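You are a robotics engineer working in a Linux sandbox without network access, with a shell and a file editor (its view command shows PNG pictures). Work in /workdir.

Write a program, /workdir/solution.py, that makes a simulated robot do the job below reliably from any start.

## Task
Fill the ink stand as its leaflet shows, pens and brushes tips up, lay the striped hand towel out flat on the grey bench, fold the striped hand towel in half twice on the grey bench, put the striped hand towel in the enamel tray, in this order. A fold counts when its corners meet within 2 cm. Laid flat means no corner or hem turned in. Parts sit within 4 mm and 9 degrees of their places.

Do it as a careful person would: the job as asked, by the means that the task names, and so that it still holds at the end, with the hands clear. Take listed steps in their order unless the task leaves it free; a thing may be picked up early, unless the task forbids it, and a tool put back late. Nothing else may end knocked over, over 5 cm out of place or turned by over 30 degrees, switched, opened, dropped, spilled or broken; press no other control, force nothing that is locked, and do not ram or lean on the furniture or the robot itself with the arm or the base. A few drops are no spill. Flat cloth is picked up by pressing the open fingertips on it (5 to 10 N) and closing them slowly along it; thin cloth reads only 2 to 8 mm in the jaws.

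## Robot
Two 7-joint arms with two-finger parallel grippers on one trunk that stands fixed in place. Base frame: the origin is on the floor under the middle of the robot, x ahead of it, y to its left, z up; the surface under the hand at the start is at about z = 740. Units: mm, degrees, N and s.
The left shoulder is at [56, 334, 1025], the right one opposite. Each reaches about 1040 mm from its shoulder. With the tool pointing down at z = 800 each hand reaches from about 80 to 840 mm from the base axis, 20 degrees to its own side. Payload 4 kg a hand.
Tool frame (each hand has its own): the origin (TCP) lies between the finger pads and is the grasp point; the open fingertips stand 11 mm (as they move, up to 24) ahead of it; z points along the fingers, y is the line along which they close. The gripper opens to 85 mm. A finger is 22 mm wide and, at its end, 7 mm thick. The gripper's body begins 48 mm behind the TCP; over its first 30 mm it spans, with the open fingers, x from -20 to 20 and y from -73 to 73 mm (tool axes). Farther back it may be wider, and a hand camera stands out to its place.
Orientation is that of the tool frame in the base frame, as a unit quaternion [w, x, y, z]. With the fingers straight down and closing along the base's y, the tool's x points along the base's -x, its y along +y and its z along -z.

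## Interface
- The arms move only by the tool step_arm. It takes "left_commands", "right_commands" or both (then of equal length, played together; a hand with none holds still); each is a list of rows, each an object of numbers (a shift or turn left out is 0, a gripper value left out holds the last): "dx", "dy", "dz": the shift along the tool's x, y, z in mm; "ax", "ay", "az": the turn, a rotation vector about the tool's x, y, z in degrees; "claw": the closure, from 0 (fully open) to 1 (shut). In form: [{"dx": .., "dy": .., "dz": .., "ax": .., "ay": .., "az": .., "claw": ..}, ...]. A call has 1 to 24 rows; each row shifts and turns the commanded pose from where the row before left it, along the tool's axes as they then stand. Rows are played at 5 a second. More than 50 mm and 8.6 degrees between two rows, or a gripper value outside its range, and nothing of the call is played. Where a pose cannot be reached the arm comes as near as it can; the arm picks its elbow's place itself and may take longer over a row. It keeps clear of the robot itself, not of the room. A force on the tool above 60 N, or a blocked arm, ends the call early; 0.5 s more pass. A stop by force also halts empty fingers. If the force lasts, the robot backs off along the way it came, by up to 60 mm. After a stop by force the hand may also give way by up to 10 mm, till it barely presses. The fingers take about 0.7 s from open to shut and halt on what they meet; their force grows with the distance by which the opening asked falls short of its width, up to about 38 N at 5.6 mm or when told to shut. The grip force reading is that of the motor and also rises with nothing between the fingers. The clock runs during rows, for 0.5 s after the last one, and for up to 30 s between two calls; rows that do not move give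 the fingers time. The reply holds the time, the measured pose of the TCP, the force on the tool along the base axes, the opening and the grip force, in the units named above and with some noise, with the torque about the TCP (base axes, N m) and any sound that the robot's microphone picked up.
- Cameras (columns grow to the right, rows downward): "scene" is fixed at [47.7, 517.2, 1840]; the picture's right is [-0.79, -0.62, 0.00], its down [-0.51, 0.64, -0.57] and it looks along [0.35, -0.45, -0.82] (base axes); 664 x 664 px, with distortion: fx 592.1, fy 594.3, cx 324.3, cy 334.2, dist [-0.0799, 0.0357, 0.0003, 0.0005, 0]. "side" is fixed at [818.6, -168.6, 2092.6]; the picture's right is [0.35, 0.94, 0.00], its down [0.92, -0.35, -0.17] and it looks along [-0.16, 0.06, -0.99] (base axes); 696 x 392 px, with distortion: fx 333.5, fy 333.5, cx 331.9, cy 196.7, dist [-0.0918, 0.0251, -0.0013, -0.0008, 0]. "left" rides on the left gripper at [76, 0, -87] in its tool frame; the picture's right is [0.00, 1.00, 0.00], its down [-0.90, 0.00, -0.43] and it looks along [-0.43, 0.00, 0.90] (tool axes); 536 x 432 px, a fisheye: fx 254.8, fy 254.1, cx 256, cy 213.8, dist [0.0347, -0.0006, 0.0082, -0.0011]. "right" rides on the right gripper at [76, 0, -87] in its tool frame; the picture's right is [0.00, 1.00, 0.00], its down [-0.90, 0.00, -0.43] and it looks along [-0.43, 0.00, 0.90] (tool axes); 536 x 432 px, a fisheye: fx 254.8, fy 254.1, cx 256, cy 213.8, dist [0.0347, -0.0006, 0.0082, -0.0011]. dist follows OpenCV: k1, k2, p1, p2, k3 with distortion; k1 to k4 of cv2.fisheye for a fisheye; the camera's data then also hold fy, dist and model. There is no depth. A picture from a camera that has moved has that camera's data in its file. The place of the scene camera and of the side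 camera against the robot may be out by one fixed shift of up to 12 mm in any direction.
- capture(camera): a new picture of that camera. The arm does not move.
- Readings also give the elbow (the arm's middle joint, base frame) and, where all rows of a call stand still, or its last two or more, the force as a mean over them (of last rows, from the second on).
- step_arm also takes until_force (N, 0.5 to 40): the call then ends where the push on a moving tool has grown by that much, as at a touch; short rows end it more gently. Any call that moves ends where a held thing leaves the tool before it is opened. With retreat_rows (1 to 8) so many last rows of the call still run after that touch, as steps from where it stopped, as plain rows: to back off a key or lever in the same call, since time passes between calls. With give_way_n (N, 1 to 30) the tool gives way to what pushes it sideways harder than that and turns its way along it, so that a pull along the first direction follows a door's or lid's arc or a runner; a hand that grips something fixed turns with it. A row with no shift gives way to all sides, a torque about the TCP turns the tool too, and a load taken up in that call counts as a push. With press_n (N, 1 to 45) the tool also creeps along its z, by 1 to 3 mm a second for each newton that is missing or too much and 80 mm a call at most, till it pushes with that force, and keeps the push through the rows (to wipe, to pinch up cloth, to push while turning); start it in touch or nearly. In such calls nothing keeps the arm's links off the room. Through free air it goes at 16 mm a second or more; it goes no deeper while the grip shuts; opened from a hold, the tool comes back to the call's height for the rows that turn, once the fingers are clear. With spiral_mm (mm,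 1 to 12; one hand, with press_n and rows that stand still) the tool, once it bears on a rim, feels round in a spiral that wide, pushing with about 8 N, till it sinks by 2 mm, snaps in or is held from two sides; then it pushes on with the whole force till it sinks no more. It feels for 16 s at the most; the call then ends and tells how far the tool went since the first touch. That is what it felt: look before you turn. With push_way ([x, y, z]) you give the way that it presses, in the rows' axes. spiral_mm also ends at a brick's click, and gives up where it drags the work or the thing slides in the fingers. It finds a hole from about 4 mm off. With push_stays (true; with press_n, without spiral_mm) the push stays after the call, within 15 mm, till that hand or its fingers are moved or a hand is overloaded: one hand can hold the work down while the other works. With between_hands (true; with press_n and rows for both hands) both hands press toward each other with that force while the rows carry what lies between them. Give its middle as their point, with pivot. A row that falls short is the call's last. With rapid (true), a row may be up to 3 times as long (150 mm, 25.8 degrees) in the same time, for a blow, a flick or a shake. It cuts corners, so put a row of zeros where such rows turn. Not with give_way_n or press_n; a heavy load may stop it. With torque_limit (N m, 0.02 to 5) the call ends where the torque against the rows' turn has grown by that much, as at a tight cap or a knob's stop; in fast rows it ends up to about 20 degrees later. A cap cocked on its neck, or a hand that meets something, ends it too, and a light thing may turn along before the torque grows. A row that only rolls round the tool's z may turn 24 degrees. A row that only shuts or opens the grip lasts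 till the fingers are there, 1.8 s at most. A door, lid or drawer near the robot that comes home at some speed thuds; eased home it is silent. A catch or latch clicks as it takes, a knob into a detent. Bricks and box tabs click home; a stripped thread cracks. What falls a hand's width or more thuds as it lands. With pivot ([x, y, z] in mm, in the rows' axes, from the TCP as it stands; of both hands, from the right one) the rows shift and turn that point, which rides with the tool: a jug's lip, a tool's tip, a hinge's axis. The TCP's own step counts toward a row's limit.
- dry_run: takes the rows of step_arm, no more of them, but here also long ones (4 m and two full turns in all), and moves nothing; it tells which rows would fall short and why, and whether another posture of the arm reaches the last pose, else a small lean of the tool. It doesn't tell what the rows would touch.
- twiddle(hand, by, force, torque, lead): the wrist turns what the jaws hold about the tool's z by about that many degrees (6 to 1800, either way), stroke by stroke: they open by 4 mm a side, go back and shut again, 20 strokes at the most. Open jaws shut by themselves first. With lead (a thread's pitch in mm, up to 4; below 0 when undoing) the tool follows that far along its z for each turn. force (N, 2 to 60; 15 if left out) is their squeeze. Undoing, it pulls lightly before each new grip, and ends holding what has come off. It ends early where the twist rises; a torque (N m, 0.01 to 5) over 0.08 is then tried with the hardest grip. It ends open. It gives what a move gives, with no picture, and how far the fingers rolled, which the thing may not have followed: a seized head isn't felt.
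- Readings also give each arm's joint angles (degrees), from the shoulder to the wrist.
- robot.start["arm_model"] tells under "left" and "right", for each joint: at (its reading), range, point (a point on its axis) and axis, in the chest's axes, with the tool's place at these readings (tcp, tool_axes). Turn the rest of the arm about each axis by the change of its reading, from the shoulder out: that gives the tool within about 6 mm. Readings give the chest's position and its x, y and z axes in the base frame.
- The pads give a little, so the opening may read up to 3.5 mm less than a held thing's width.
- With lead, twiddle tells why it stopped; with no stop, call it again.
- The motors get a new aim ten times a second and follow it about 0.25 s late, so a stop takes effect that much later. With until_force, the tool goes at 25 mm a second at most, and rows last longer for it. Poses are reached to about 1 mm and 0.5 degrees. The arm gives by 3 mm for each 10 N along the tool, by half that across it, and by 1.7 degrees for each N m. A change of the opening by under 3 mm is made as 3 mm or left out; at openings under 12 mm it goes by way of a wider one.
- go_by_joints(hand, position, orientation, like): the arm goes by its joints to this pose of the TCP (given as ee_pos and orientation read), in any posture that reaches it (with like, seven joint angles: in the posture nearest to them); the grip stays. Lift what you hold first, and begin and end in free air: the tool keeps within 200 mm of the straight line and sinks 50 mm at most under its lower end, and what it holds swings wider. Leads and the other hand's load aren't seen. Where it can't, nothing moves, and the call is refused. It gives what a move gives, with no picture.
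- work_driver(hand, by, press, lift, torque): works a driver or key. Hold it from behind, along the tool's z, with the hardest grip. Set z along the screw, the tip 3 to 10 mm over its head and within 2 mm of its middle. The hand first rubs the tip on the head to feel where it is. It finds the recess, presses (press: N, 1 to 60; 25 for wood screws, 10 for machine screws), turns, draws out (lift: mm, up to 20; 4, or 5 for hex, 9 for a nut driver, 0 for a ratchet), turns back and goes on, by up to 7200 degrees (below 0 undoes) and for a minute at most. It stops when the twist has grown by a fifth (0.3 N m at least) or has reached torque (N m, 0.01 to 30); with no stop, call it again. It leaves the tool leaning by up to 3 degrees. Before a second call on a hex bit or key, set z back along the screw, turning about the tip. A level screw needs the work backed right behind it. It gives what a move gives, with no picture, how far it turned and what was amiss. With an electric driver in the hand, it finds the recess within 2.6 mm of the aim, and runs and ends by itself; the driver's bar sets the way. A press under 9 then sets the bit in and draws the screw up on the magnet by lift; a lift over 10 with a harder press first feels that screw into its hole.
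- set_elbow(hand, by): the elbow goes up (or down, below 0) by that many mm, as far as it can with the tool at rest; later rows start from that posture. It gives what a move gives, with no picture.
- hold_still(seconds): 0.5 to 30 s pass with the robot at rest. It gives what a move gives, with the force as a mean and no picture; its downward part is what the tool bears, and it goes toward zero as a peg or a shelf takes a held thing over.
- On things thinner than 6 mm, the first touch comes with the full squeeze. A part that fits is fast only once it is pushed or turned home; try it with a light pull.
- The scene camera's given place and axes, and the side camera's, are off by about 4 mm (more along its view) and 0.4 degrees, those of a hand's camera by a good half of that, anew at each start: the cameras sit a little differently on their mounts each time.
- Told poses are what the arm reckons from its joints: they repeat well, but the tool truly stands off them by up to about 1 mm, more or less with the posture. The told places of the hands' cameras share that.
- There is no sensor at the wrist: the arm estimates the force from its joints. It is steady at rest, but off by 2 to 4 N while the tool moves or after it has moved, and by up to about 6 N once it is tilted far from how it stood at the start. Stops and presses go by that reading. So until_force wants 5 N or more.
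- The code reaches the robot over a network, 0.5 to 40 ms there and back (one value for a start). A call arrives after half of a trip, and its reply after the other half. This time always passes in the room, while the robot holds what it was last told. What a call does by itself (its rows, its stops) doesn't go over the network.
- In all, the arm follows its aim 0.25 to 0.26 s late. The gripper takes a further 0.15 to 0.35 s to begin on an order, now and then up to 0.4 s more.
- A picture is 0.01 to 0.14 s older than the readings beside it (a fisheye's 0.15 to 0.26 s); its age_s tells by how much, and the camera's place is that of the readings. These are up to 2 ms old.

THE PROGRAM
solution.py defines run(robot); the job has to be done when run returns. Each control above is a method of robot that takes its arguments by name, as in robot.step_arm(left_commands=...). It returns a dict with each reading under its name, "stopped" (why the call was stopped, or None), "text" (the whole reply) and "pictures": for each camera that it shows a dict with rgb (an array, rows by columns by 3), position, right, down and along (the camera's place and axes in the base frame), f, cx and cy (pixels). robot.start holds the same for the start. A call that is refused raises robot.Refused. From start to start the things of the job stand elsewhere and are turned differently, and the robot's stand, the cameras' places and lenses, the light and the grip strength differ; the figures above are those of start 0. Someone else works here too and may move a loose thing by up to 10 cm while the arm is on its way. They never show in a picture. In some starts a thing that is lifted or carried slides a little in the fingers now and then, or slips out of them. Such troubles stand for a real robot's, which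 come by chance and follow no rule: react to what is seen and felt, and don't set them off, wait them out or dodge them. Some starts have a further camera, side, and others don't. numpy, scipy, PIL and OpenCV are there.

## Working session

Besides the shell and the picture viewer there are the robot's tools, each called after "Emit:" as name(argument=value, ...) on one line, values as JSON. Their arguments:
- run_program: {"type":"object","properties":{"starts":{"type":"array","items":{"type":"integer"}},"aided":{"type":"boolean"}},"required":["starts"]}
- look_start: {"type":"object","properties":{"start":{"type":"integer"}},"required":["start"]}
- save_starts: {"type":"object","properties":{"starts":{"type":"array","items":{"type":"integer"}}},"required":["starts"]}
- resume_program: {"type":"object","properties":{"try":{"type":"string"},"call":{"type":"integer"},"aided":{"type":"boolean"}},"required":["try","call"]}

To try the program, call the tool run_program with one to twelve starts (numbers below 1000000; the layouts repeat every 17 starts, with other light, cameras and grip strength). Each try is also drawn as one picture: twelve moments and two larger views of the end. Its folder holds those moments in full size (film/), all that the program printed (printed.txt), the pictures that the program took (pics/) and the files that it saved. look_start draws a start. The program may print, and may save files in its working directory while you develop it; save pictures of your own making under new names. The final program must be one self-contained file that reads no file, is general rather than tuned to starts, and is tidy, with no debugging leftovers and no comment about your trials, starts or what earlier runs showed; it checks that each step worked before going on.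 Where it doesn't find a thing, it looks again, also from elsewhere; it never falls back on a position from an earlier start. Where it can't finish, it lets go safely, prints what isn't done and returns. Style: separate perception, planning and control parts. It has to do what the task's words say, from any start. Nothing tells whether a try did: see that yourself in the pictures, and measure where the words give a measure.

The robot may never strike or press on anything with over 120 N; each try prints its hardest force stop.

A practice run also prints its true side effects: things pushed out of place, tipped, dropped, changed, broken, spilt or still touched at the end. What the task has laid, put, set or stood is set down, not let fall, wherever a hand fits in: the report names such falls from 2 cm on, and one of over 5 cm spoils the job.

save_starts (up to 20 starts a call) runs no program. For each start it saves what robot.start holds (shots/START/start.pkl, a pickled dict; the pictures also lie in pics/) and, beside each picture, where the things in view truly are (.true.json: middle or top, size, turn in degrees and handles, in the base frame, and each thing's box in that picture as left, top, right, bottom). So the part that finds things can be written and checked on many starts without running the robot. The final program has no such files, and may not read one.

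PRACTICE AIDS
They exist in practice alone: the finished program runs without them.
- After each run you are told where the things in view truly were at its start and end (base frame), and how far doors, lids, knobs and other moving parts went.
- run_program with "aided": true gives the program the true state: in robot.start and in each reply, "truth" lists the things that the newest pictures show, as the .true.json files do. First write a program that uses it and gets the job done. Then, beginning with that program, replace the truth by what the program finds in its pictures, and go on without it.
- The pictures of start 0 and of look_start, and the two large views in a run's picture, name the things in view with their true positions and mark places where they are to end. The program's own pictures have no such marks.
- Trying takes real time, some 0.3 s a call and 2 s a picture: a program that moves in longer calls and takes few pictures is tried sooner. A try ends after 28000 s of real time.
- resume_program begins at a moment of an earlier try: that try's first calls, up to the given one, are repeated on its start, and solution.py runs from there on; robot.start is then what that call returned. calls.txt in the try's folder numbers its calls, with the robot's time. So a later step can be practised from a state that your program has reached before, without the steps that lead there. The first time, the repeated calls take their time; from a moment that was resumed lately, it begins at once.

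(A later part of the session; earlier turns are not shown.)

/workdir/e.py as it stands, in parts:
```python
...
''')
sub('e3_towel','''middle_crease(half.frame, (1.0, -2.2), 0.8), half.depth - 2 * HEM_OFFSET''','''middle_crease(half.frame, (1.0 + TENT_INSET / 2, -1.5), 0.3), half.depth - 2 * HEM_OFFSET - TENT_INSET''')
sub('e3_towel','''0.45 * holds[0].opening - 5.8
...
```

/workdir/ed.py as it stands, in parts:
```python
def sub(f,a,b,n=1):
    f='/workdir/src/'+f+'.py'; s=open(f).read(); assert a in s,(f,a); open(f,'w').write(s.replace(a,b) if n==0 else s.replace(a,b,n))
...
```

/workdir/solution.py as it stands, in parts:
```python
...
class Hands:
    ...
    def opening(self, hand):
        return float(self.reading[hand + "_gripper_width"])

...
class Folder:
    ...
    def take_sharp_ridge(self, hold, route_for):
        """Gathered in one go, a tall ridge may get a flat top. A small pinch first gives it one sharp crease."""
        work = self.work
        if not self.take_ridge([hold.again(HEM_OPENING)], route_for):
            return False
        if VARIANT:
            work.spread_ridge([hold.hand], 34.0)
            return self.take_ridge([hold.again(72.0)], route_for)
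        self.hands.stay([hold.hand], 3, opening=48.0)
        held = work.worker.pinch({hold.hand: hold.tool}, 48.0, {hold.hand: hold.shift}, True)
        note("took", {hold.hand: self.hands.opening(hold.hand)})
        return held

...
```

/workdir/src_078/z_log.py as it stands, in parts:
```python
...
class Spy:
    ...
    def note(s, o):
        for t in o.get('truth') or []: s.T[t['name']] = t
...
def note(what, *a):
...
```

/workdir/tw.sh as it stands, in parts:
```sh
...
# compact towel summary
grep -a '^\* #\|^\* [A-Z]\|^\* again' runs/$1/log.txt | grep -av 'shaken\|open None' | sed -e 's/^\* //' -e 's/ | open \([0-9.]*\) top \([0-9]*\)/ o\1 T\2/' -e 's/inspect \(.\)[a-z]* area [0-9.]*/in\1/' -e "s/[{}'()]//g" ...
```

```bash
cd /workdir; python3 - <<'E'
from ed import *
sub('e3_towel','note("took", {hold.hand: self.hands.opening(hold.hand)})','note("took", {hold.hand: (self.hands.opening(hold.hand), None)})')
E
./mk.sh z_log y13; sed -n 78,102p src/z_log.py | cut -c1-220; python3 -c "import ast;ast.parse(open('solution.py').read())"; grep -n "def sys_caller" -A3 src/z_log.py
```

```text
    if what == 'wings': out.append('true %s' % np.linalg.norm(c[:, :2] - a[2], axis=1).astype(int))
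    if what in ('inspect', 'fold seen', 'trail', 'wings'):
        im = draw_cloth(cl, a[2] if what == 'inspect' else [], c); cv2.imwrite('i%03d.jpg' % SPY.n, im[..., ::-1])
    if what.startswith('fold'): out.append('meet %s' % np.array([np.linalg.norm(c[i] - c[j]) for i, j in ((0, 3), (1, 2), (0, 1), (2, 3), (0, 2), (1, 3))]).astype(int))
    if what in ('open', 'slid') or what == 'fold plan': out.append('diag %d' % (np.linalg.norm(c[0] - c[2]) - np.linalg.norm(c[1] - c[3])))
    if what.startswith('fold s') or what == 'fold dragged': out.append('y %s' % c[:, 1].astype(int))
    if what in ('released', 'slid') or what.startswith('fold'): out.append('x %s' % (c[:, 0] - SPY.worker.scene.front).astype(int))
    if what == 'took':
        out.append('lay %s %s' % ((c[0] - c[1]).astype(int), (c[3] - c[2]).astype(int)))
        for h in a[0]:
            d = np.linalg.norm(c - tip_of(SPY.worker.hands.pose(h)), axis=1); out.append('%s->c%d:%.0f' % (h[0], d.argmin(), d.min()))
    log('*', '#%d t%.0f' % (SPY.n, SPY.last['t']), what, *out, '| open', t.get('lies_open'), 'top %.0f' % (t.get('top_z', 0) - 740), 'z', (c[:, 2] - 740).astype(int))
def draw_cloth(C, corners, truth):
    t = C.plan.tones; g = t[..., 0] - (t[..., 1] + t[..., 2]) / 3
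    im = np.ascontiguousarray(np.uint8(np.clip(np.exp(np.stack([g + t[..., 1], g, g + t[..., 2]], -1)) * 125, 0, 255))); P = C.plan; q = lambda p: tuple(int(round(a)) for a in P.cells(p))
    for p in C.outline()[::3]: im[q(p)[1], q(p)[0]] = (255, 255, 0)
    corners = [c for c in corners if c.score > 0.4]
    for c in corners:
        col = (255, 0, 0) if c.striped else (0, 200, 0)
        cv2.line(im, q(c.point), q(c.point + c.long * 40), col, 1); cv2.line(im, q(c.point), q(c.point + c.short * 20), col, 1)
    for i, p in enumerate(truth): cv2.circle(im, q(C.view.on_level(C.view.project(np.array(p)), P.z)), 5, [(255, 0, 0), (0, 160, 0), (255, 0, 255), (0, 0, 0)][i], 2)
    im = np.ascontiguousarray(im[::-1, ::-1]); H, W = im.shape[:2]
    for c in corners: u, v = q(c.point); cv2.putText(im, '%d h%d' % (c.score * 100, c.height), (W - u + 5, H - v - 5), 0, 0.55, (255, 255, 0), 1)
    im = np.ascontiguousarray(im[40:-40, 60:-60]); cv2.putText(im, '%d #%d' % (START, SPY.n), (5, 20), 0, 0.7, (255, 255, 255), 2)
    return im
64:def sys_caller(): return type(_sys._getframe(2).f_locals.get('self')).__name__
65-def towel_note(what, *a):
66-    t = SPY.T.get('striped hand towel', {}); c = np.array(t.get('own_corners', np.zeros((4, 3))), float); out = []
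67-    for x in a:
```

Emit:
run_program(starts=[12,29,80,97,114,131,15,151,83,100,32,168], aided=true)

```text
start 12: the program ran to its end; ended at 327 s after 161 calls; force stops 0; side effects: none; picture: runs/079_start12/film.png
truly, at the start (base frame, mm): ink stand middle [623.0, -165.0, 753.0], turned -69.0 degrees; black ink bottle middle [591.0, 140.0, 776.0], turned 116.0 degrees; red ink bottle middle [540.0, 236.0, 776.0], turned -74.0 degrees; blue ink bottle middle [592.0, -7.0, 767.0], turned -11.0 degrees; rinsing pot middle [654.0, 29.0, 766.0], turned 82.0 degrees; green dip pen middle [400.0, 164.0, 764.0], turned 0.0 degrees; orange dip pen middle [314.0, 164.0, 764.0], turned 0.0 degrees; purple ink brush middle [443.0, 164.0, 764.0], turned 0.0 degrees; yellow ink brush middle [357.0, 164.0, 764.0], turned 0.0 degrees; striped hand towel middle [462.0, -104.0, 760.0], its own corners [[391.0, -171.0, 741.0], [400.0, -34.0, 741.0], [478.0, -16.0, 762.0], [503.0, -235.0, 742.0]], 33% lying open; grey bench top [636.0, -166.0, 740.0], turned -90.0 degrees; towel tray top [419.0, -461.0, 744.0], turned -103.0 degrees; pen board middle [446.0, 164.0, 749.0], turned -90.0 degrees; enamel tray middle [419.0, -461.0, 752.0], turned -103.0 degrees; ink stand leaflet middle [844.0, -142.0, 873.0], turned -94.0 degrees
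truly, at the end (base frame, mm): ink stand middle [623.0, -165.0, 753.0], turned -69.0 degrees; black ink bottle middle [591.0, 140.0, 776.0], turned 116.0 degrees; red ink bottle middle [540.0, 236.0, 776.0], turned -74.0 degrees; blue ink bottle middle [592.0, -7.0, 767.0], turned -11.0 degrees; rinsing pot middle [654.0, 29.0, 766.0], turned 82.0 degrees; green dip pen middle [400.0, 164.0, 764.0], turned 0.0 degrees; orange dip pen middle [314.0, 164.0, 764.0], turned 0.0 degrees; purple ink brush middle [443.0, 164.0, 764.0], turned 0.0 degrees; yellow ink brush middle [357.0, 164.0, 764.0], turned 0.0 degrees; striped hand towel middle [299.0, -143.0, 725.0], its own corners [[415.0, 27.0, 741.0], [402.0, -326.0, 741.0], [235.0, -311.0, 646.0], [252.0, 33.0, 666.0]], 71% lying open; grey bench top [636.0, -166.0, 740.0], turned -90.0 degrees; towel tray top [419.0, -461.0, 744.0], turned -103.0 degrees; enamel tray middle [419.0, -461.0, 752.0], turned -103.0 degrees; pen board middle [446.0, 164.0, 749.0], turned -90.0 degrees

start 29: the program ran to its end; ended at 317 s after 151 calls; force stops 0; side effects: none; picture: runs/079_start29/film.png
truly, at the start (base frame, mm): ink stand middle [623.0, -165.0, 753.0], turned -69.0 degrees; black ink bottle middle [591.0, 140.0, 776.0], turned 116.0 degrees; red ink bottle middle [540.0, 236.0, 776.0], turned -74.0 degrees; blue ink bottle middle [592.0, -7.0, 767.0], turned -11.0 degrees; rinsing pot middle [654.0, 29.0, 766.0], turned 82.0 degrees; green dip pen middle [400.0, 164.0, 764.0], turned 0.0 degrees; orange dip pen middle [314.0, 164.0, 764.0], turned 0.0 degrees; purple ink brush middle [443.0, 164.0, 764.0], turned 0.0 degrees; yellow ink brush middle [357.0, 164.0, 764.0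], turned 0.0 degrees; striped hand towel middle [462.0, -104.0, 760.0], its own corners [[391.0, -171.0, 741.0], [400.0, -34.0, 741.0], [478.0, -16.0, 762.0], [504.0, -235.0, 742.0]], 33% lying open; grey bench top [636.0, -166.0, 740.0], turned -90.0 degrees; towel tray top [420.0, -460.0, 744.0], turned -103.0 degrees; pen board middle [446.0, 164.0, 749.0], turned -90.0 degrees
truly, at the end (base frame, mm): ink stand middle [623.0, -165.0, 753.0], turned -69.0 degrees; black ink bottle middle [591.0, 140.0, 776.0], turned 116.0 degrees; red ink bottle middle [540.0, 236.0, 776.0], turned -74.0 degrees; blue ink bottle middle [592.0, -7.0, 767.0], turned -11.0 degrees; rinsing pot middle [654.0, 29.0, 766.0], turned 82.0 degrees; green dip pen middle [400.0, 164.0, 764.0], turned 0.0 degrees; orange dip pen middle [314.0, 164.0, 764.0], turned 0.0 degrees; purple ink brush middle [443.0, 164.0, 764.0], turned 0.0 degrees; yellow ink brush middle [357.0, 164.0, 764.0], turned 0.0 degrees; striped hand towel middle [389.0, -457.0, 749.0], its own corners [[339.0, -370.0, 755.0], [334.0, -367.0, 747.0], [336.0, -368.0, 745.0], [357.0, -360.0, 745.0]], 26% lying open; grey bench top [636.0, -166.0, 740.0], turned -90.0 degrees; towel tray top [420.0, -461.0, 744.0], turned -103.0 degrees; enamel tray middle [420.0, -461.0, 752.0], turned -103.0 degrees

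start 80: the program ran to its end; ended at 326 s after 146 calls; force stops 0; side effects: studio towel is still touched; picture: runs/079_start80/film.png
truly, at the start (base frame, mm): ink stand middle [623.0, -165.0, 753.0], turned -69.0 degrees; black ink bottle middle [591.0, 140.0, 776.0], turned 116.0 degrees; red ink bottle middle [540.0, 236.0, 776.0], turned -74.0 degrees; blue ink bottle middle [592.0, -7.0, 767.0], turned -11.0 degrees; rinsing pot middle [654.0, 29.0, 766.0], turned 82.0 degrees; green dip pen middle [400.0, 164.0, 764.0], turned 0.0 degrees; orange dip pen middle [314.0, 164.0, 764.0], turned 0.0 degrees; purple ink brush middle [443.0, 164.0, 764.0], turned 0.0 degrees; yellow ink brush middle [357.0, 164.0, 764.0], turned 0.0 degrees; striped hand towel middle [462.0, -104.0, 760.0], its own corners [[391.0, -171.0, 741.0], [400.0, -34.0, 741.0], [478.0, -16.0, 762.0], [503.0, -235.0, 742.0]], 33% lying open; grey bench top [636.0, -166.0, 740.0], turned -90.0 degrees; towel tray top [419.0, -461.0, 744.0], turned -103.0 degrees; pen board middle [446.0, 164.0, 749.0], turned -90.0 degrees; enamel tray middle [419.0, -461.0, 752.0], turned -103.0 degrees; ink stand leaflet middle [844.0, -142.0, 873.0], turned -94.0 degrees
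truly, at the end (base frame, mm): ink stand middle [623.0, -165.0, 753.0], turned -69.0 degrees; black ink bottle middle [591.0, 140.0, 776.0], turned 116.0 degrees; red ink bottle middle [540.0, 236.0, 776.0], turned -74.0 degrees; blue ink bottle middle [592.0, -7.0, 767.0], turned -11.0 degrees; rinsing pot middle [654.0, 29.0, 766.0], turned 82.0 degrees; green dip pen middle [400.0, 164.0, 764.0], turned 0.0 degrees; orange dip pen middle [314.0, 164.0, 764.0], turned 0.0 degrees; purple ink brush middle [443.0, 164.0, 764.0], turned 0.0 degrees; yellow ink brush middle [357.0, 164.0, 764.0], turned 0.0 degrees; striped hand towel middle [391.0, -452.0, 750.0], its own corners [[339.0, -369.0, 757.0], [336.0, -363.0, 747.0], [336.0, -363.0, 745.0], [362.0, -354.0, 745.0]], 26% lying open; grey bench top [636.0, -166.0, 740.0], turned -90.0 degrees; towel tray top [419.0, -461.0, 744.0], turned -103.0 degrees; enamel tray middle [419.0, -461.0, 752.0], turned -103.0 degrees

start 97: the program ran to its end; ended at 329 s after 144 calls; force stops 0; side effects: studio towel is still touched; picture: runs/079_start97/film.png
truly, at the start (base frame, mm): ink stand middle [623.0, -165.0, 753.0], turned -69.0 degrees; black ink bottle middle [591.0, 140.0, 776.0], turned 116.0 degrees; red ink bottle middle [540.0, 236.0, 776.0], turned -74.0 degrees; blue ink bottle middle [592.0, -7.0, 767.0], turned -11.0 degrees; rinsing pot middle [654.0, 29.0, 766.0], turned 82.0 degrees; green dip pen middle [400.0, 164.0, 764.0], turned 0.0 degrees; orange dip pen middle [314.0, 164.0, 764.0], turned 0.0 degrees; purple ink brush middle [443.0, 164.0, 764.0], turned 0.0 degrees; yellow ink brush middle [357.0, 164.0, 764.0], turned 0.0 degrees; striped hand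 towel middle [462.0, -104.0, 760.0], its own corners [[391.0, -171.0, 741.0], [400.0, -34.0, 741.0], [478.0, -16.0, 762.0], [504.0, -235.0, 742.0]], 33% lying open; grey bench top [636.0, -166.0, 740.0], turned -90.0 degrees; towel tray top [420.0, -460.0, 744.0], turned -103.0 degrees; pen board middle [446.0, 164.0, 749.0], turned -90.0 degrees; enamel tray middle [420.0, -460.0, 752.0], turned -103.0 degrees; ink stand leaflet middle [844.0, -142.0, 873.0], turned -94.0 degrees
truly, at the end (base frame, mm): ink stand middle [623.0, -165.0, 753.0], turned -69.0 degrees; black ink bottle middle [591.0, 140.0, 776.0], turned 116.0 degrees; red ink bottle middle [540.0, 236.0, 776.0], turned -74.0 degrees; blue ink bottle middle [592.0, -7.0, 767.0], turned -11.0 degrees; rinsing pot middle [654.0, 29.0, 766.0], turned 82.0 degrees; green dip pen middle [400.0, 164.0, 764.0], turned 0.0 degrees; orange dip pen middle [314.0, 164.0, 764.0], turned 0.0 degrees; purple ink brush middle [443.0, 164.0, 764.0], turned 0.0 degrees; yellow ink brush middle [357.0, 164.0, 764.0], turned 0.0 degrees; striped hand towel middle [399.0, -391.0, 784.0], its own corners [[344.0, -314.0, 752.0], [341.0, -317.0, 749.0], [341.0, -321.0, 745.0], [359.0, -311.0, 741.0]], 20% lying open; grey bench top [636.0, -166.0, 740.0], turned -90.0 degrees; towel tray top [420.0, -461.0, 744.0], turned -103.0 degrees; enamel tray middle [420.0, -461.0, 752.0], turned -103.0 degrees

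start 114: the program ran to its end; ended at 317 s after 147 calls; force stops 0; side effects: none; picture: runs/079_start114/film.png
truly, at the start (base frame, mm): ink stand middle [623.0, -165.0, 753.0], turned -69.0 degrees; black ink bottle middle [591.0, 140.0, 776.0], turned 116.0 degrees; red ink bottle middle [540.0, 236.0, 776.0], turned -74.0 degrees; blue ink bottle middle [592.0, -7.0, 767.0], turned -11.0 degrees; rinsing pot middle [654.0, 29.0, 766.0], turned 82.0 degrees; green dip pen middle [400.0, 164.0, 764.0], turned 0.0 degrees; orange dip pen middle [314.0, 164.0, 764.0], turned 0.0 degrees; purple ink brush middle [443.0, 164.0, 764.0], turned 0.0 degrees; yellow ink brush middle [357.0, 164.0, 764.0], turned 0.0 degrees; striped hand towel middle [462.0, -104.0, 760.0], its own corners [[391.0, -171.0, 741.0], [400.0, -34.0, 741.0], [478.0, -16.0, 762.0], [504.0, -235.0, 742.0]], 33% lying open; grey bench top [636.0, -166.0, 740.0], turned -90.0 degrees; towel tray top [420.0, -460.0, 744.0], turned -103.0 degrees; pen board middle [446.0, 164.0, 749.0], turned -90.0 degrees; enamel tray middle [420.0, -460.0, 752.0], turned -103.0 degrees; ink stand leaflet middle [844.0, -142.0, 873.0], turned -94.0 degrees
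truly, at the end (base frame, mm): ink stand middle [623.0, -165.0, 753.0], turned -69.0 degrees; black ink bottle middle [591.0, 140.0, 776.0], turned 116.0 degrees; red ink bottle middle [540.0, 236.0, 776.0], turned -74.0 degrees; blue ink bottle middle [592.0, -7.0, 767.0], turned -11.0 degrees; rinsing pot middle [654.0, 29.0, 766.0], turned 82.0 degrees; green dip pen middle [400.0, 164.0, 764.0], turned 0.0 degrees; orange dip pen middle [314.0, 164.0, 764.0], turned 0.0 degrees; purple ink brush middle [443.0, 164.0, 764.0], turned 0.0 degrees; yellow ink brush middle [357.0, 164.0, 764.0], turned 0.0 degrees; striped hand towel middle [387.0, -458.0, 750.0], its own corners [[343.0, -367.0, 754.0], [330.0, -372.0, 750.0], [334.0, -374.0, 746.0], [341.0, -369.0, 745.0]], 24% lying open; grey bench top [636.0, -166.0, 740.0], turned -90.0 degrees; towel tray top [420.0, -460.0, 744.0], turned -103.0 degrees; enamel tray middle [420.0, -460.0, 752.0], turned -103.0 degrees

start 131: the program ran to its end; ended at 326 s after 142 calls; force stops 0; side effects: none; picture: runs/079_start131/film.png
truly, at the start (base frame, mm): ink stand middle [623.0, -165.0, 753.0], turned -69.0 degrees; black ink bottle middle [591.0, 140.0, 776.0], turned 116.0 degrees; red ink bottle middle [540.0, 236.0, 776.0], turned -74.0 degrees; blue ink bottle middle [592.0, -7.0, 767.0], turned -11.0 degrees; rinsing pot middle [654.0, 29.0, 766.0], turned 82.0 degrees; green dip pen middle [400.0, 164.0, 764.0], turned 0.0 degrees; orange dip pen middle [314.0, 164.0, 764.0], turned 0.0 degrees; purple ink brush middle [443.0, 164.0, 764.0], turned 0.0 degrees; yellow ink brush middle [357.0, 164.0, 764.0], turned 0.0 degrees; striped hand towel middle [462.0,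 -104.0, 760.0], its own corners [[391.0, -171.0, 741.0], [400.0, -34.0, 741.0], [478.0, -16.0, 762.0], [504.0, -235.0, 742.0]], 33% lying open; grey bench top [636.0, -166.0, 740.0], turned -90.0 degrees; towel tray top [420.0, -460.0, 744.0], turned -103.0 degrees; pen board middle [446.0, 164.0, 749.0], turned -90.0 degrees; enamel tray middle [420.0, -460.0, 752.0], turned -103.0 degrees
truly, at the end (base frame, mm): ink stand middle [620.0, -234.0, 753.0], turned -70.0 degrees; black ink bottle middle [591.0, 140.0, 776.0], turned 116.0 degrees; red ink bottle middle [540.0, 236.0, 776.0], turned -74.0 degrees; blue ink bottle middle [592.0, -7.0, 767.0], turned -11.0 degrees; rinsing pot middle [654.0, 29.0, 766.0], turned 82.0 degrees; green dip pen middle [400.0, 164.0, 764.0], turned 0.0 degrees; orange dip pen middle [314.0, 164.0, 764.0], turned 0.0 degrees; purple ink brush middle [443.0, 164.0, 764.0], turned 0.0 degrees; yellow ink brush middle [357.0, 164.0, 764.0], turned 0.0 degrees; striped hand towel middle [384.0, -137.0, 744.0], its own corners [[327.0, -51.0, 749.0], [322.0, -52.0, 746.0], [328.0, -49.0, 741.0], [339.0, -50.0, 741.0]], 27% lying open; grey bench top [636.0, -166.0, 740.0], turned -90.0 degrees; towel tray top [420.0, -460.0, 744.0], turned -103.0 degrees; enamel tray middle [420.0, -460.0, 752.0], turned -103.0 degrees; pen board middle [446.0, 164.0, 749.0], turned -90.0 degrees

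start 15: the program ran to its end; ended at 326 s after 159 calls; force stops 0; side effects: none; picture: runs/079_start15/film.png
truly, at the start (base frame, mm): ink stand middle [677.0, -92.0, 753.0], turned -103.0 degrees; black ink bottle middle [648.0, 216.0, 776.0], turned -166.0 degrees; red ink bottle middle [654.0, 301.0, 776.0], turned 132.0 degrees; blue ink bottle middle [670.0, 128.0, 767.0], turned 129.0 degrees; rinsing pot middle [595.0, 82.0, 766.0], turned 118.0 degrees; green dip pen middle [452.0, 270.0, 764.0], turned -1.0 degrees; orange dip pen middle [366.0, 270.0, 764.0], turned -1.0 degrees; purple ink brush middle [495.0, 269.0, 764.0], turned -1.0 degrees; yellow ink brush middle [409.0, 270.0, 764.0], turned -1.0 degrees; striped hand towel middle [549.0, -81.0, 761.0], its own corners [[499.0, -171.0, 743.0], [492.0, -28.0, 741.0], [521.0, -72.0, 787.0], [620.0, -167.0, 778.0]], 26% lying open; grey bench top [686.0, -66.0, 740.0], turned -90.0 degrees; towel tray top [484.0, -349.0, 744.0], turned -89.0 degrees; pen board middle [498.0, 269.0, 749.0], turned -91.0 degrees; enamel tray middle [484.0, -349.0, 752.0], turned -89.0 degrees
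truly, at the end (base frame, mm): ink stand middle [677.0, -92.0, 753.0], turned -103.0 degrees; black ink bottle middle [648.0, 216.0, 776.0], turned -166.0 degrees; red ink bottle middle [654.0, 301.0, 776.0], turned 132.0 degrees; blue ink bottle middle [670.0, 128.0, 767.0], turned 129.0 degrees; rinsing pot middle [595.0, 82.0, 766.0], turned 118.0 degrees; green dip pen middle [452.0, 270.0, 764.0], turned -1.0 degrees; orange dip pen middle [366.0, 270.0, 764.0], turned -1.0 degrees; purple ink brush middle [495.0, 269.0, 764.0], turned -1.0 degrees; yellow ink brush middle [409.0, 270.0, 764.0], turned -1.0 degrees; striped hand towel middle [452.0, -51.0, 741.0], its own corners [[569.0, 136.0, 741.0], [585.0, -220.0, 741.0], [331.0, -233.0, 741.0], [393.0, 65.0, 741.0]], 97% lying open; grey bench top [686.0, -66.0, 740.0], turned -90.0 degrees; towel tray top [484.0, -349.0, 744.0], turned -89.0 degrees; enamel tray middle [484.0, -349.0, 752.0], turned -89.0 degrees; pen board middle [498.0, 269.0, 749.0], turned -91.0 degrees

start 151: the program ran to its end; ended at 328 s after 156 calls; force stops 0; side effects: studio towel is still touched; picture: runs/079_start151/film.png
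truly, at the start (base frame, mm): ink stand middle [677.0, -92.0, 753.0], turned -103.0 degrees; black ink bottle middle [648.0, 216.0, 776.0], turned -166.0 degrees; red ink bottle middle [654.0, 301.0, 776.0], turned 132.0 degrees; blue ink bottle middle [670.0, 128.0, 767.0], turned 129.0 degrees; rinsing pot middle [595.0, 82.0, 766.0], turned 118.0 degrees; green dip pen middle [452.0, 270.0, 764.0], turned -1.0 degrees; orange dip pen middle [366.0, 270.0, 764.0], turned -1.0 degrees; purple ink brush middle [495.0, 269.0, 764.0], turned -1.0 degrees; yellow ink brush middle [409.0, 270.0, 764.0], turned -1.0 degrees; striped hand towel middle [549.0, -81.0, 761.0], its own corners [[499.0, -171.0, 743.0], [492.0, -28.0, 741.0], [521.0, -72.0, 787.0], [620.0, -167.0, 778.0]], 26% lying open; grey bench top [686.0, -66.0, 740.0], turned -90.0 degrees; towel tray top [484.0, -349.0, 744.0], turned -89.0 degrees; pen board middle [498.0, 269.0, 749.0], turned -91.0 degrees; enamel tray middle [484.0, -349.0, 752.0], turned -89.0 degrees
truly, at the end (base frame, mm): ink stand middle [677.0, -92.0, 753.0], turned -103.0 degrees; black ink bottle middle [648.0, 217.0, 776.0], turned -166.0 degrees; red ink bottle middle [654.0, 302.0, 776.0], turned 132.0 degrees; blue ink bottle middle [670.0, 128.0, 767.0], turned 129.0 degrees; rinsing pot middle [595.0, 82.0, 766.0], turned 118.0 degrees; green dip pen middle [453.0, 271.0, 764.0], turned 0.0 degrees; orange dip pen middle [367.0, 271.0, 764.0], turned 0.0 degrees; purple ink brush middle [496.0, 270.0, 764.0], turned 0.0 degrees; yellow ink brush middle [410.0, 271.0, 764.0], turned 0.0 degrees; striped hand towel middle [425.0, -36.0, 923.0], its own corners [[409.0, -205.0, 814.0], [415.0, 139.0, 826.0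], [408.0, 118.0, 1017.0], [409.0, -168.0, 1026.0]], 25% lying open; grey bench top [686.0, -66.0, 740.0], turned -90.0 degrees; towel tray top [484.0, -349.0, 744.0], turned -89.0 degrees; pen board middle [499.0, 270.0, 749.0], turned -90.0 degrees; enamel tray middle [484.0, -349.0, 752.0], turned -89.0 degrees

start 83: the program ran to its end; ended at 311 s after 142 calls; force stops 0; side effects: none; picture: runs/079_start83/film.png
truly, at the start (base frame, mm): ink stand middle [677.0, -92.0, 753.0], turned -103.0 degrees; black ink bottle middle [648.0, 216.0, 776.0], turned -166.0 degrees; red ink bottle middle [654.0, 301.0, 776.0], turned 132.0 degrees; blue ink bottle middle [670.0, 128.0, 767.0], turned 129.0 degrees; rinsing pot middle [595.0, 82.0, 766.0], turned 118.0 degrees; green dip pen middle [452.0, 270.0, 764.0], turned -1.0 degrees; orange dip pen middle [366.0, 270.0, 764.0], turned -1.0 degrees; purple ink brush middle [495.0, 269.0, 764.0], turned -1.0 degrees; yellow ink brush middle [409.0, 270.0, 764.0], turned -1.0 degrees; striped hand towel middle [549.0, -81.0, 761.0], its own corners [[499.0, -171.0, 743.0], [492.0, -28.0, 741.0], [521.0, -72.0, 787.0], [620.0, -167.0, 778.0]], 26% lying open; grey bench top [686.0, -66.0, 740.0], turned -90.0 degrees; towel tray top [484.0, -349.0, 744.0], turned -89.0 degrees; pen board middle [498.0, 269.0, 749.0], turned -91.0 degrees; enamel tray middle [484.0, -349.0, 752.0], turned -89.0 degrees
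truly, at the end (base frame, mm): ink stand middle [677.0, -92.0, 753.0], turned -103.0 degrees; black ink bottle middle [648.0, 216.0, 776.0], turned -166.0 degrees; red ink bottle middle [654.0, 301.0, 776.0], turned 132.0 degrees; blue ink bottle middle [670.0, 128.0, 767.0], turned 129.0 degrees; rinsing pot middle [613.0, 82.0, 766.0], turned 114.0 degrees; green dip pen middle [452.0, 270.0, 764.0], turned -1.0 degrees; orange dip pen middle [366.0, 270.0, 764.0], turned -1.0 degrees; purple ink brush middle [495.0, 269.0, 764.0], turned -1.0 degrees; yellow ink brush middle [409.0, 270.0, 764.0], turned -1.0 degrees; striped hand towel middle [465.0, -346.0, 749.0], its own corners [[419.0, -259.0, 766.0], [412.0, -262.0, 763.0], [407.0, -261.0, 767.0], [413.0, -269.0, 759.0]], 26% lying open; grey bench top [686.0, -66.0, 740.0], turned -90.0 degrees; towel tray top [484.0, -349.0, 744.0], turned -89.0 degrees; enamel tray middle [484.0, -349.0, 752.0], turned -89.0 degrees; pen board middle [498.0, 269.0, 749.0], turned -91.0 degrees

start 100: the program ran to its end; ended at 330 s after 152 calls; force stops 0; side effects: studio towel is still touched; picture: runs/079_start100/film.png
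truly, at the start (base frame, mm): ink stand middle [677.0, -92.0, 753.0], turned -103.0 degrees; black ink bottle middle [648.0, 216.0, 776.0], turned -166.0 degrees; red ink bottle middle [654.0, 301.0, 776.0], turned 132.0 degrees; blue ink bottle middle [670.0, 128.0, 767.0], turned 129.0 degrees; rinsing pot middle [595.0, 82.0, 766.0], turned 118.0 degrees; green dip pen middle [452.0, 270.0, 764.0], turned -1.0 degrees; orange dip pen middle [366.0, 270.0, 764.0], turned -1.0 degrees; purple ink brush middle [495.0, 269.0, 764.0], turned -1.0 degrees; yellow ink brush middle [409.0, 270.0, 764.0], turned -1.0 degrees; striped hand towel middle [549.0, -81.0, 761.0], its own corners [[499.0, -171.0, 743.0], [492.0, -28.0, 741.0], [521.0, -72.0, 787.0], [620.0, -167.0, 778.0]], 26% lying open; grey bench top [686.0, -66.0, 740.0], turned -90.0 degrees; towel tray top [484.0, -349.0, 744.0], turned -89.0 degrees; pen board middle [498.0, 269.0, 749.0], turned -91.0 degrees; enamel tray middle [484.0, -349.0, 752.0], turned -89.0 degrees
truly, at the end (base frame, mm): ink stand middle [677.0, -92.0, 753.0], turned -103.0 degrees; black ink bottle middle [648.0, 216.0, 776.0], turned -166.0 degrees; red ink bottle middle [654.0, 301.0, 776.0], turned 132.0 degrees; blue ink bottle middle [670.0, 128.0, 767.0], turned 129.0 degrees; rinsing pot middle [611.0, 82.0, 766.0], turned 116.0 degrees; green dip pen middle [452.0, 270.0, 764.0], turned -1.0 degrees; orange dip pen middle [366.0, 270.0, 764.0], turned -1.0 degrees; purple ink brush middle [495.0, 269.0, 764.0], turned -1.0 degrees; yellow ink brush middle [409.0, 270.0, 764.0], turned -1.0 degrees; striped hand towel middle [415.0, -22.0, 751.0], its own corners [[329.0, 62.0, 742.0], [329.0, 61.0, 741.0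], [340.0, -121.0, 741.0], [339.0, -112.0, 742.0]], 36% lying open; grey bench top [686.0, -66.0, 740.0], turned -90.0 degrees; towel tray top [484.0, -349.0, 744.0], turned -89.0 degrees; pen board middle [498.0, 269.0, 749.0], turned -91.0 degrees; enamel tray middle [484.0, -349.0, 752.0], turned -89.0 degrees; ink stand leaflet middle [911.0, -45.0, 873.0], turned -101.0 degrees

start 32: the program ran to its end; ended at 326 s after 156 calls; force stops 0; side effects: studio towel is still touched; picture: runs/079_start32/film.png
truly, at the start (base frame, mm): ink stand middle [677.0, -92.0, 753.0], turned -103.0 degrees; black ink bottle middle [648.0, 216.0, 776.0], turned -166.0 degrees; red ink bottle middle [654.0, 301.0, 776.0], turned 132.0 degrees; blue ink bottle middle [670.0, 128.0, 767.0], turned 129.0 degrees; rinsing pot middle [595.0, 82.0, 766.0], turned 118.0 degrees; green dip pen middle [452.0, 270.0, 764.0], turned -1.0 degrees; orange dip pen middle [366.0, 270.0, 764.0], turned -1.0 degrees; purple ink brush middle [495.0, 269.0, 764.0], turned -1.0 degrees; yellow ink brush middle [409.0, 270.0, 764.0], turned -1.0 degrees; striped hand towel middle [549.0, -81.0, 761.0], its own corners [[499.0, -171.0, 743.0], [492.0, -28.0, 741.0], [521.0, -72.0, 787.0], [620.0, -167.0, 778.0]], 26% lying open; grey bench top [686.0, -66.0, 740.0], turned -90.0 degrees; towel tray top [484.0, -349.0, 744.0], turned -89.0 degrees; pen board middle [498.0, 269.0, 749.0], turned -91.0 degrees; enamel tray middle [484.0, -349.0, 752.0], turned -89.0 degrees
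truly, at the end (base frame, mm): ink stand middle [677.0, -92.0, 753.0], turned -103.0 degrees; black ink bottle middle [648.0, 216.0, 776.0], turned -166.0 degrees; red ink bottle middle [654.0, 301.0, 776.0], turned 132.0 degrees; blue ink bottle middle [670.0, 128.0, 767.0], turned 129.0 degrees; rinsing pot middle [595.0, 82.0, 766.0], turned 118.0 degrees; green dip pen middle [452.0, 270.0, 764.0], turned -1.0 degrees; orange dip pen middle [366.0, 270.0, 764.0], turned -1.0 degrees; purple ink brush middle [495.0, 269.0, 764.0], turned -1.0 degrees; yellow ink brush middle [409.0, 270.0, 764.0], turned -1.0 degrees; striped hand towel middle [449.0, -117.0, 764.0], its own corners [[453.0, -39.0, 746.0], [477.0, -159.0, 741.0], [432.0, -302.0, 800.0], [444.0, 17.0, 778.0]], 28% lying open; grey bench top [686.0, -66.0, 740.0], turned -90.0 degrees; towel tray top [484.0, -349.0, 744.0], turned -89.0 degrees; enamel tray middle [484.0, -349.0, 752.0], turned -89.0 degrees; pen board middle [498.0, 269.0, 749.0], turned -91.0 degrees

start 168: the program ran to its end; ended at 330 s after 157 calls; force stops 0; side effects: studio towel is still touched; picture: runs/079_start168/film.png
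truly, at the start (base frame, mm): ink stand middle [677.0, -92.0, 753.0], turned -103.0 degrees; black ink bottle middle [648.0, 216.0, 776.0], turned -166.0 degrees; red ink bottle middle [654.0, 301.0, 776.0], turned 132.0 degrees; blue ink bottle middle [670.0, 127.0, 767.0], turned 129.0 degrees; rinsing pot middle [595.0, 82.0, 766.0], turned 118.0 degrees; green dip pen middle [452.0, 269.0, 764.0], turned -1.0 degrees; orange dip pen middle [366.0, 270.0, 764.0], turned -1.0 degrees; purple ink brush middle [495.0, 269.0, 764.0], turned -1.0 degrees; yellow ink brush middle [409.0, 270.0, 764.0], turned -1.0 degrees; striped hand towel middle [549.0, -81.0, 761.0], its own corners [[499.0, -172.0, 743.0], [492.0, -29.0, 741.0], [521.0, -72.0, 787.0], [620.0, -167.0, 778.0]], 26% lying open; grey bench top [686.0, -66.0, 740.0], turned -90.0 degrees; towel tray top [484.0, -349.0, 744.0], turned -89.0 degrees; pen board middle [498.0, 269.0, 749.0], turned -91.0 degrees; enamel tray middle [484.0, -349.0, 752.0], turned -89.0 degrees
truly, at the end (base frame, mm): ink stand middle [677.0, -92.0, 753.0], turned -103.0 degrees; black ink bottle middle [648.0, 216.0, 776.0], turned -166.0 degrees; red ink bottle middle [654.0, 301.0, 776.0], turned 132.0 degrees; blue ink bottle middle [670.0, 127.0, 767.0], turned 129.0 degrees; rinsing pot middle [612.0, 82.0, 766.0], turned 115.0 degrees; green dip pen middle [452.0, 269.0, 764.0], turned -1.0 degrees; orange dip pen middle [366.0, 270.0, 764.0], turned -1.0 degrees; purple ink brush middle [495.0, 269.0, 764.0], turned -1.0 degrees; yellow ink brush middle [409.0, 270.0, 764.0], turned -1.0 degrees; striped hand towel middle [415.0, -45.0, 744.0], its own corners [[346.0, 84.0, 742.0], [345.0, 79.0, 741.0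], [344.0, -173.0, 741.0], [344.0, -167.0, 743.0]], 45% lying open; grey bench top [686.0, -66.0, 740.0], turned -90.0 degrees; enamel tray middle [484.0, -349.0, 752.0], turned -89.0 degrees; pen board middle [498.0, 269.0, 749.0], turned -91.0 degrees; ink stand leaflet middle [911.0, -45.0, 873.0], turned -101.0 degrees
```

```bash
cd /workdir; for d in runs/079*; do echo "== $d $(grep -o 'VARIANT.*' $d/log.txt) wall $(grep 'cap ' $d/log.txt | tail -1 | awk '{print $NF}')"; awk '/fold plan/{n++} n%2==0 && n>0 && /took|wings|fold seen|fold spread/ || /CRASH|UNFIN|DONE/' $d/log.txt | sed -e 's/ None//g' -e 's/ y \[[^]]*\]//' -e 's/area [0-9.]*//' | cut -c3-150 | head -9; done
```

```text
== runs/079_start100 VARIANT 1 wall 838
#138 t292 took {'right': (3.6,)} lay [-1  1  2] [2 3 2] r->c1:193 | open 0.48 top 23 z [3 1 1 3]
#147 t313 took {'right': (5.5,)} lay [0 1 1] [2 4 2] r->c3:184 | open 0.44 top 37 z [2 1 1 3]
== runs/079_start114 VARIANT 0 wall 1022
#111 t232 took {'right': (3.1,)} lay [0 4 6] [2 4 1] r->c0:195 | open 0.47 top 25 z [7 1 1 2]
#116 t244 took {'right': (5.9,)} lay [-1  4  6] [3 3 1] r->c0:185 | open 0.44 top 40 z [7 1 1 2]
#122 t266 took {'left': (5.9,)} lay [-6 11  4] [2 3 1] l->c0:82 | open 0.35 top 63 z [5 1 1 2]
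#124 t267 wings  [97.5 97. ] [ 287.5 -140.9] true [81 92 93 96] | open 0.35 top 63 z [5 1 1 2]
#132 t289 fold seen  [ 383.9 -140.7] -2.3 182.3 135.2 93.8 meet [15  5 18  3 14  7] x [84 68 73 75] | open 0.27 top 17 z [9 4 3 1]
#132 t289 fold spread 14.5 meet [15  5 18  3 14  7] x [84 68 73 75] | open 0.27 top 17 z [9 4 3 1]
#140 t305 took {'right': (8.1,)} lay [16  8  6] [ 3 -2 -2] r->c3:144 | open 0.23 top 44 z [10  4  3  1]
#147 t317 fold seen  in tray [ 421.8 -460.8] -13.3 True [141.6 130.1] meet [ 9  6 14  8 13 12] x [93 80 84 91] | open 0.24 top 44 z [14 10  6  5]
DONE
== runs/079_start12 VARIANT 0 wall 961
== runs/079_start131 VARIANT 1 wall 966
#113 t256 took {'right': (3.1,)} lay [0 3 4] [1 0 2] r->c0:196 | open 0.48 top 26 z [6 2 1 3]
#122 t273 took {'right': (3.6,)} lay [-1  3  4] [1 0 2] r->c0:183 | open 0.44 top 40 z [6 2 1 3]
#128 t295 took {'left': (6.0,)} lay [-1  3  3] [ 2 -2  2] l->c3:80 | open 0.32 top 64 z [5 2 1 3]
#130 t296 wings  [88.  86.5] [ 285.7 -137.6] true [82 85 81 79] | open 0.32 top 64 z [5 2 1 3]
#138 t318 fold seen  [ 388.1 -138.5] -2.4 178.5 136.5 94.1 meet [14  8  5 11  8 17] x [77 72 78 89] | open 0.27 top 14 z [9 6 1 1]
#138 t318 fold spread 7.3 meet [14  8  5 11  8 17] x [77 72 78 89] | open 0.27 top 14 z [9 6 1 1]
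== runs/079_start15 VARIANT 0 wall 1074
== runs/079_start151 VARIANT 0 wall 999
== runs/079_start168 VARIANT 1 wall 810
#149 t309 took {'right': (3.6,)} lay [0 6 1] [1 7 2] r->c3:193 | open 0.48 top 25 z [2 1 1 3]
== runs/079_start29 VARIANT 1 wall 1006
#110 t229 took {'right': (3.2,)} lay [1 2 4] [2 1 1] r->c3:194 | open 0.47 top 25 z [5 1 1 2]
#119 t246 took {'right': (3.5,)} lay [1 2 4] [3 1 1] r->c3:183 | open 0.44 top 41 z [5 1 1 2]
#125 t265 took {'left': (4.8,)} lay [-3  0  3] [-2 -5  1] l->c3:74 | open 0.32 top 64 z [4 1 1 2]
#127 t266 wings  [79. 83.] [ 283.5 -143.8] true [80 79 78 73] | open 0.32 top 64 z [4 1 1 2]
#136 t289 fold seen  [ 387.8 -140.1] -2.5 181.1 136.3 93.5 meet [14  4 15 21 14 24] x [85 73 76 97] | open 0.27 top 16 z [9 4 1 1]
#136 t289 fold spread 8.8 meet [14  4 15 21 14 24] x [85 73 76 97] | open 0.27 top 16 z [9 4 1 1]
#144 t304 took {'right': (6.4,)} lay [10  2  5] [22  3  0] r->c3:147 | open 0.23 top 37 z [9 4 1 1]
#151 t317 fold seen  in tray [ 420.6 -460.4] -13.1 True [147.6 127.7] meet [22  3  9 22 10 24] x [ 89  84  86 107] | open 0.26 top 32 z [15  7  5  5
DONE
== runs/079_start32 VARIANT 1 wall 1024
== runs/079_start80 VARIANT 0 wall 928
#114 t246 took {'right': (3.2,)} lay [-1 -1  5] [ 1 -1  2] r->c3:196 | open 0.48 top 25 z [6 1 1 3]
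#119 t259 took {'right': (6.5,)} lay [ 0 -1  5] [ 0 -1  2] r->c3:185 | open 0.44 top 40 z [6 1 1 3]
#125 t280 took {'left': (6.0,)} lay [-4  0  3] [ -2 -15   2] l->c3:74 | open 0.33 top 63 z [4 1 1 3]
#127 t281 wings  [88.  87.5] [ 290.6 -141. ] true [80 80 88 73] | open 0.33 top 63 z [4 1 1 3]
#135 t303 fold seen  [ 389.7 -136.5] -3.0 182.3 142.5 90.9 meet [13  2 20 24 22 23] x [87 70 69 93] | open 0.28 top 19 z [11  3  1  1]
#135 t303 fold spread 21.9 meet [13  2 20 24 22 23] x [87 70 69 93] | open 0.28 top 19 z [11  3  1  1]
#143 t317 took {'right': (6.5,)} lay [17  5  9] [24  4  0] r->c3:145 | open 0.23 top 46 z [12  3  1  1]
== runs/079_start83 VARIANT 0 wall 936
#104 t219 took {'right': (3.9,)} lay [-1  3  1] [2 5 2] r->c3:195 | open 0.48 top 24 z [2 1 1 3]
#109 t233 took {'right': (5.1,)} lay [0 3 1] [0 6 2] r->c3:183 | open 0.44 top 39 z [2 1 1 3]
#117 t259 took {'left': (4.3,)} lay [-1  4  1] [ 0 18  2] l->c3:75 | open 0.35 top 64 z [2 1 1 3]
#119 t260 wings  [95. 95.] [334.1 -35.7] true [95 91 92 74] | open 0.35 top 64 z [2 1 1 3]
#127 t283 fold seen  [435.4 -34.1] -2.0 176.5 134.8 96.2 meet [14  6  5 20  7 17] x [79 75 72 92] | open 0.26 top 18 z [1 2 4 6]
#127 t283 fold spread 20.8 meet [14  6  5 20  7 17] x [79 75 72 92] | open 0.26 top 18 z [1 2 4 6]
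#135 t297 took {'right': (9.8,)} lay [ 5  3 -1] [12 -6  2] r->c3:149 | open 0.23 top 32 z [1 2 4 6]
#142 t311 fold seen  in tray [ 484.5 -346.4] 1.0 True [141.3 125.4] meet [13  6  8 12 12  8] x [119 112 107 113] | open 0.26 top 27 z [26 23 27 19]
DONE
== runs/079_start97 VARIANT 1 wall 1001
#110 t242 took {'right': (3.6,)} lay [2 2 4] [2 0 2] r->c3:194 | open 0.48 top 25 z [5 1 1 3]
#119 t264 took {'right': (3.6,)} lay [1 2 4] [ 1 -1  2] r->c3:183 | open 0.43 top 39 z [5 1 1 3]
#125 t285 took {'left': (4.8,)} lay [ 1 -2  3] [ 2 -1  2] l->c1:78 | open 0.33 top 62 z [4 1 1 3]
#127 t286 wings  [81.5 80.5] [ 281.4 -142.4] true [79 77 80 79] | open 0.33 top 62 z [4 1 1 3]
#135 t308 fold seen  [ 383.4 -142.9] -3.9 181.3 135.1 94.6 meet [11  3  3 10  6 11] x [83 81 81 90] | open 0.27 top 13 z [9 6 3 1]
#135 t308 fold spread 6.5 meet [11  3  3 10  6 11] x [83 81 81 90] | open 0.27 top 13 z [9 6 3 1]
#143 t324 took {'right': (8.4,)} lay [3 1 3] [ 9 -4 -2] r->c3:142 | open 0.22 top 34 z [9 6 3 1]
```

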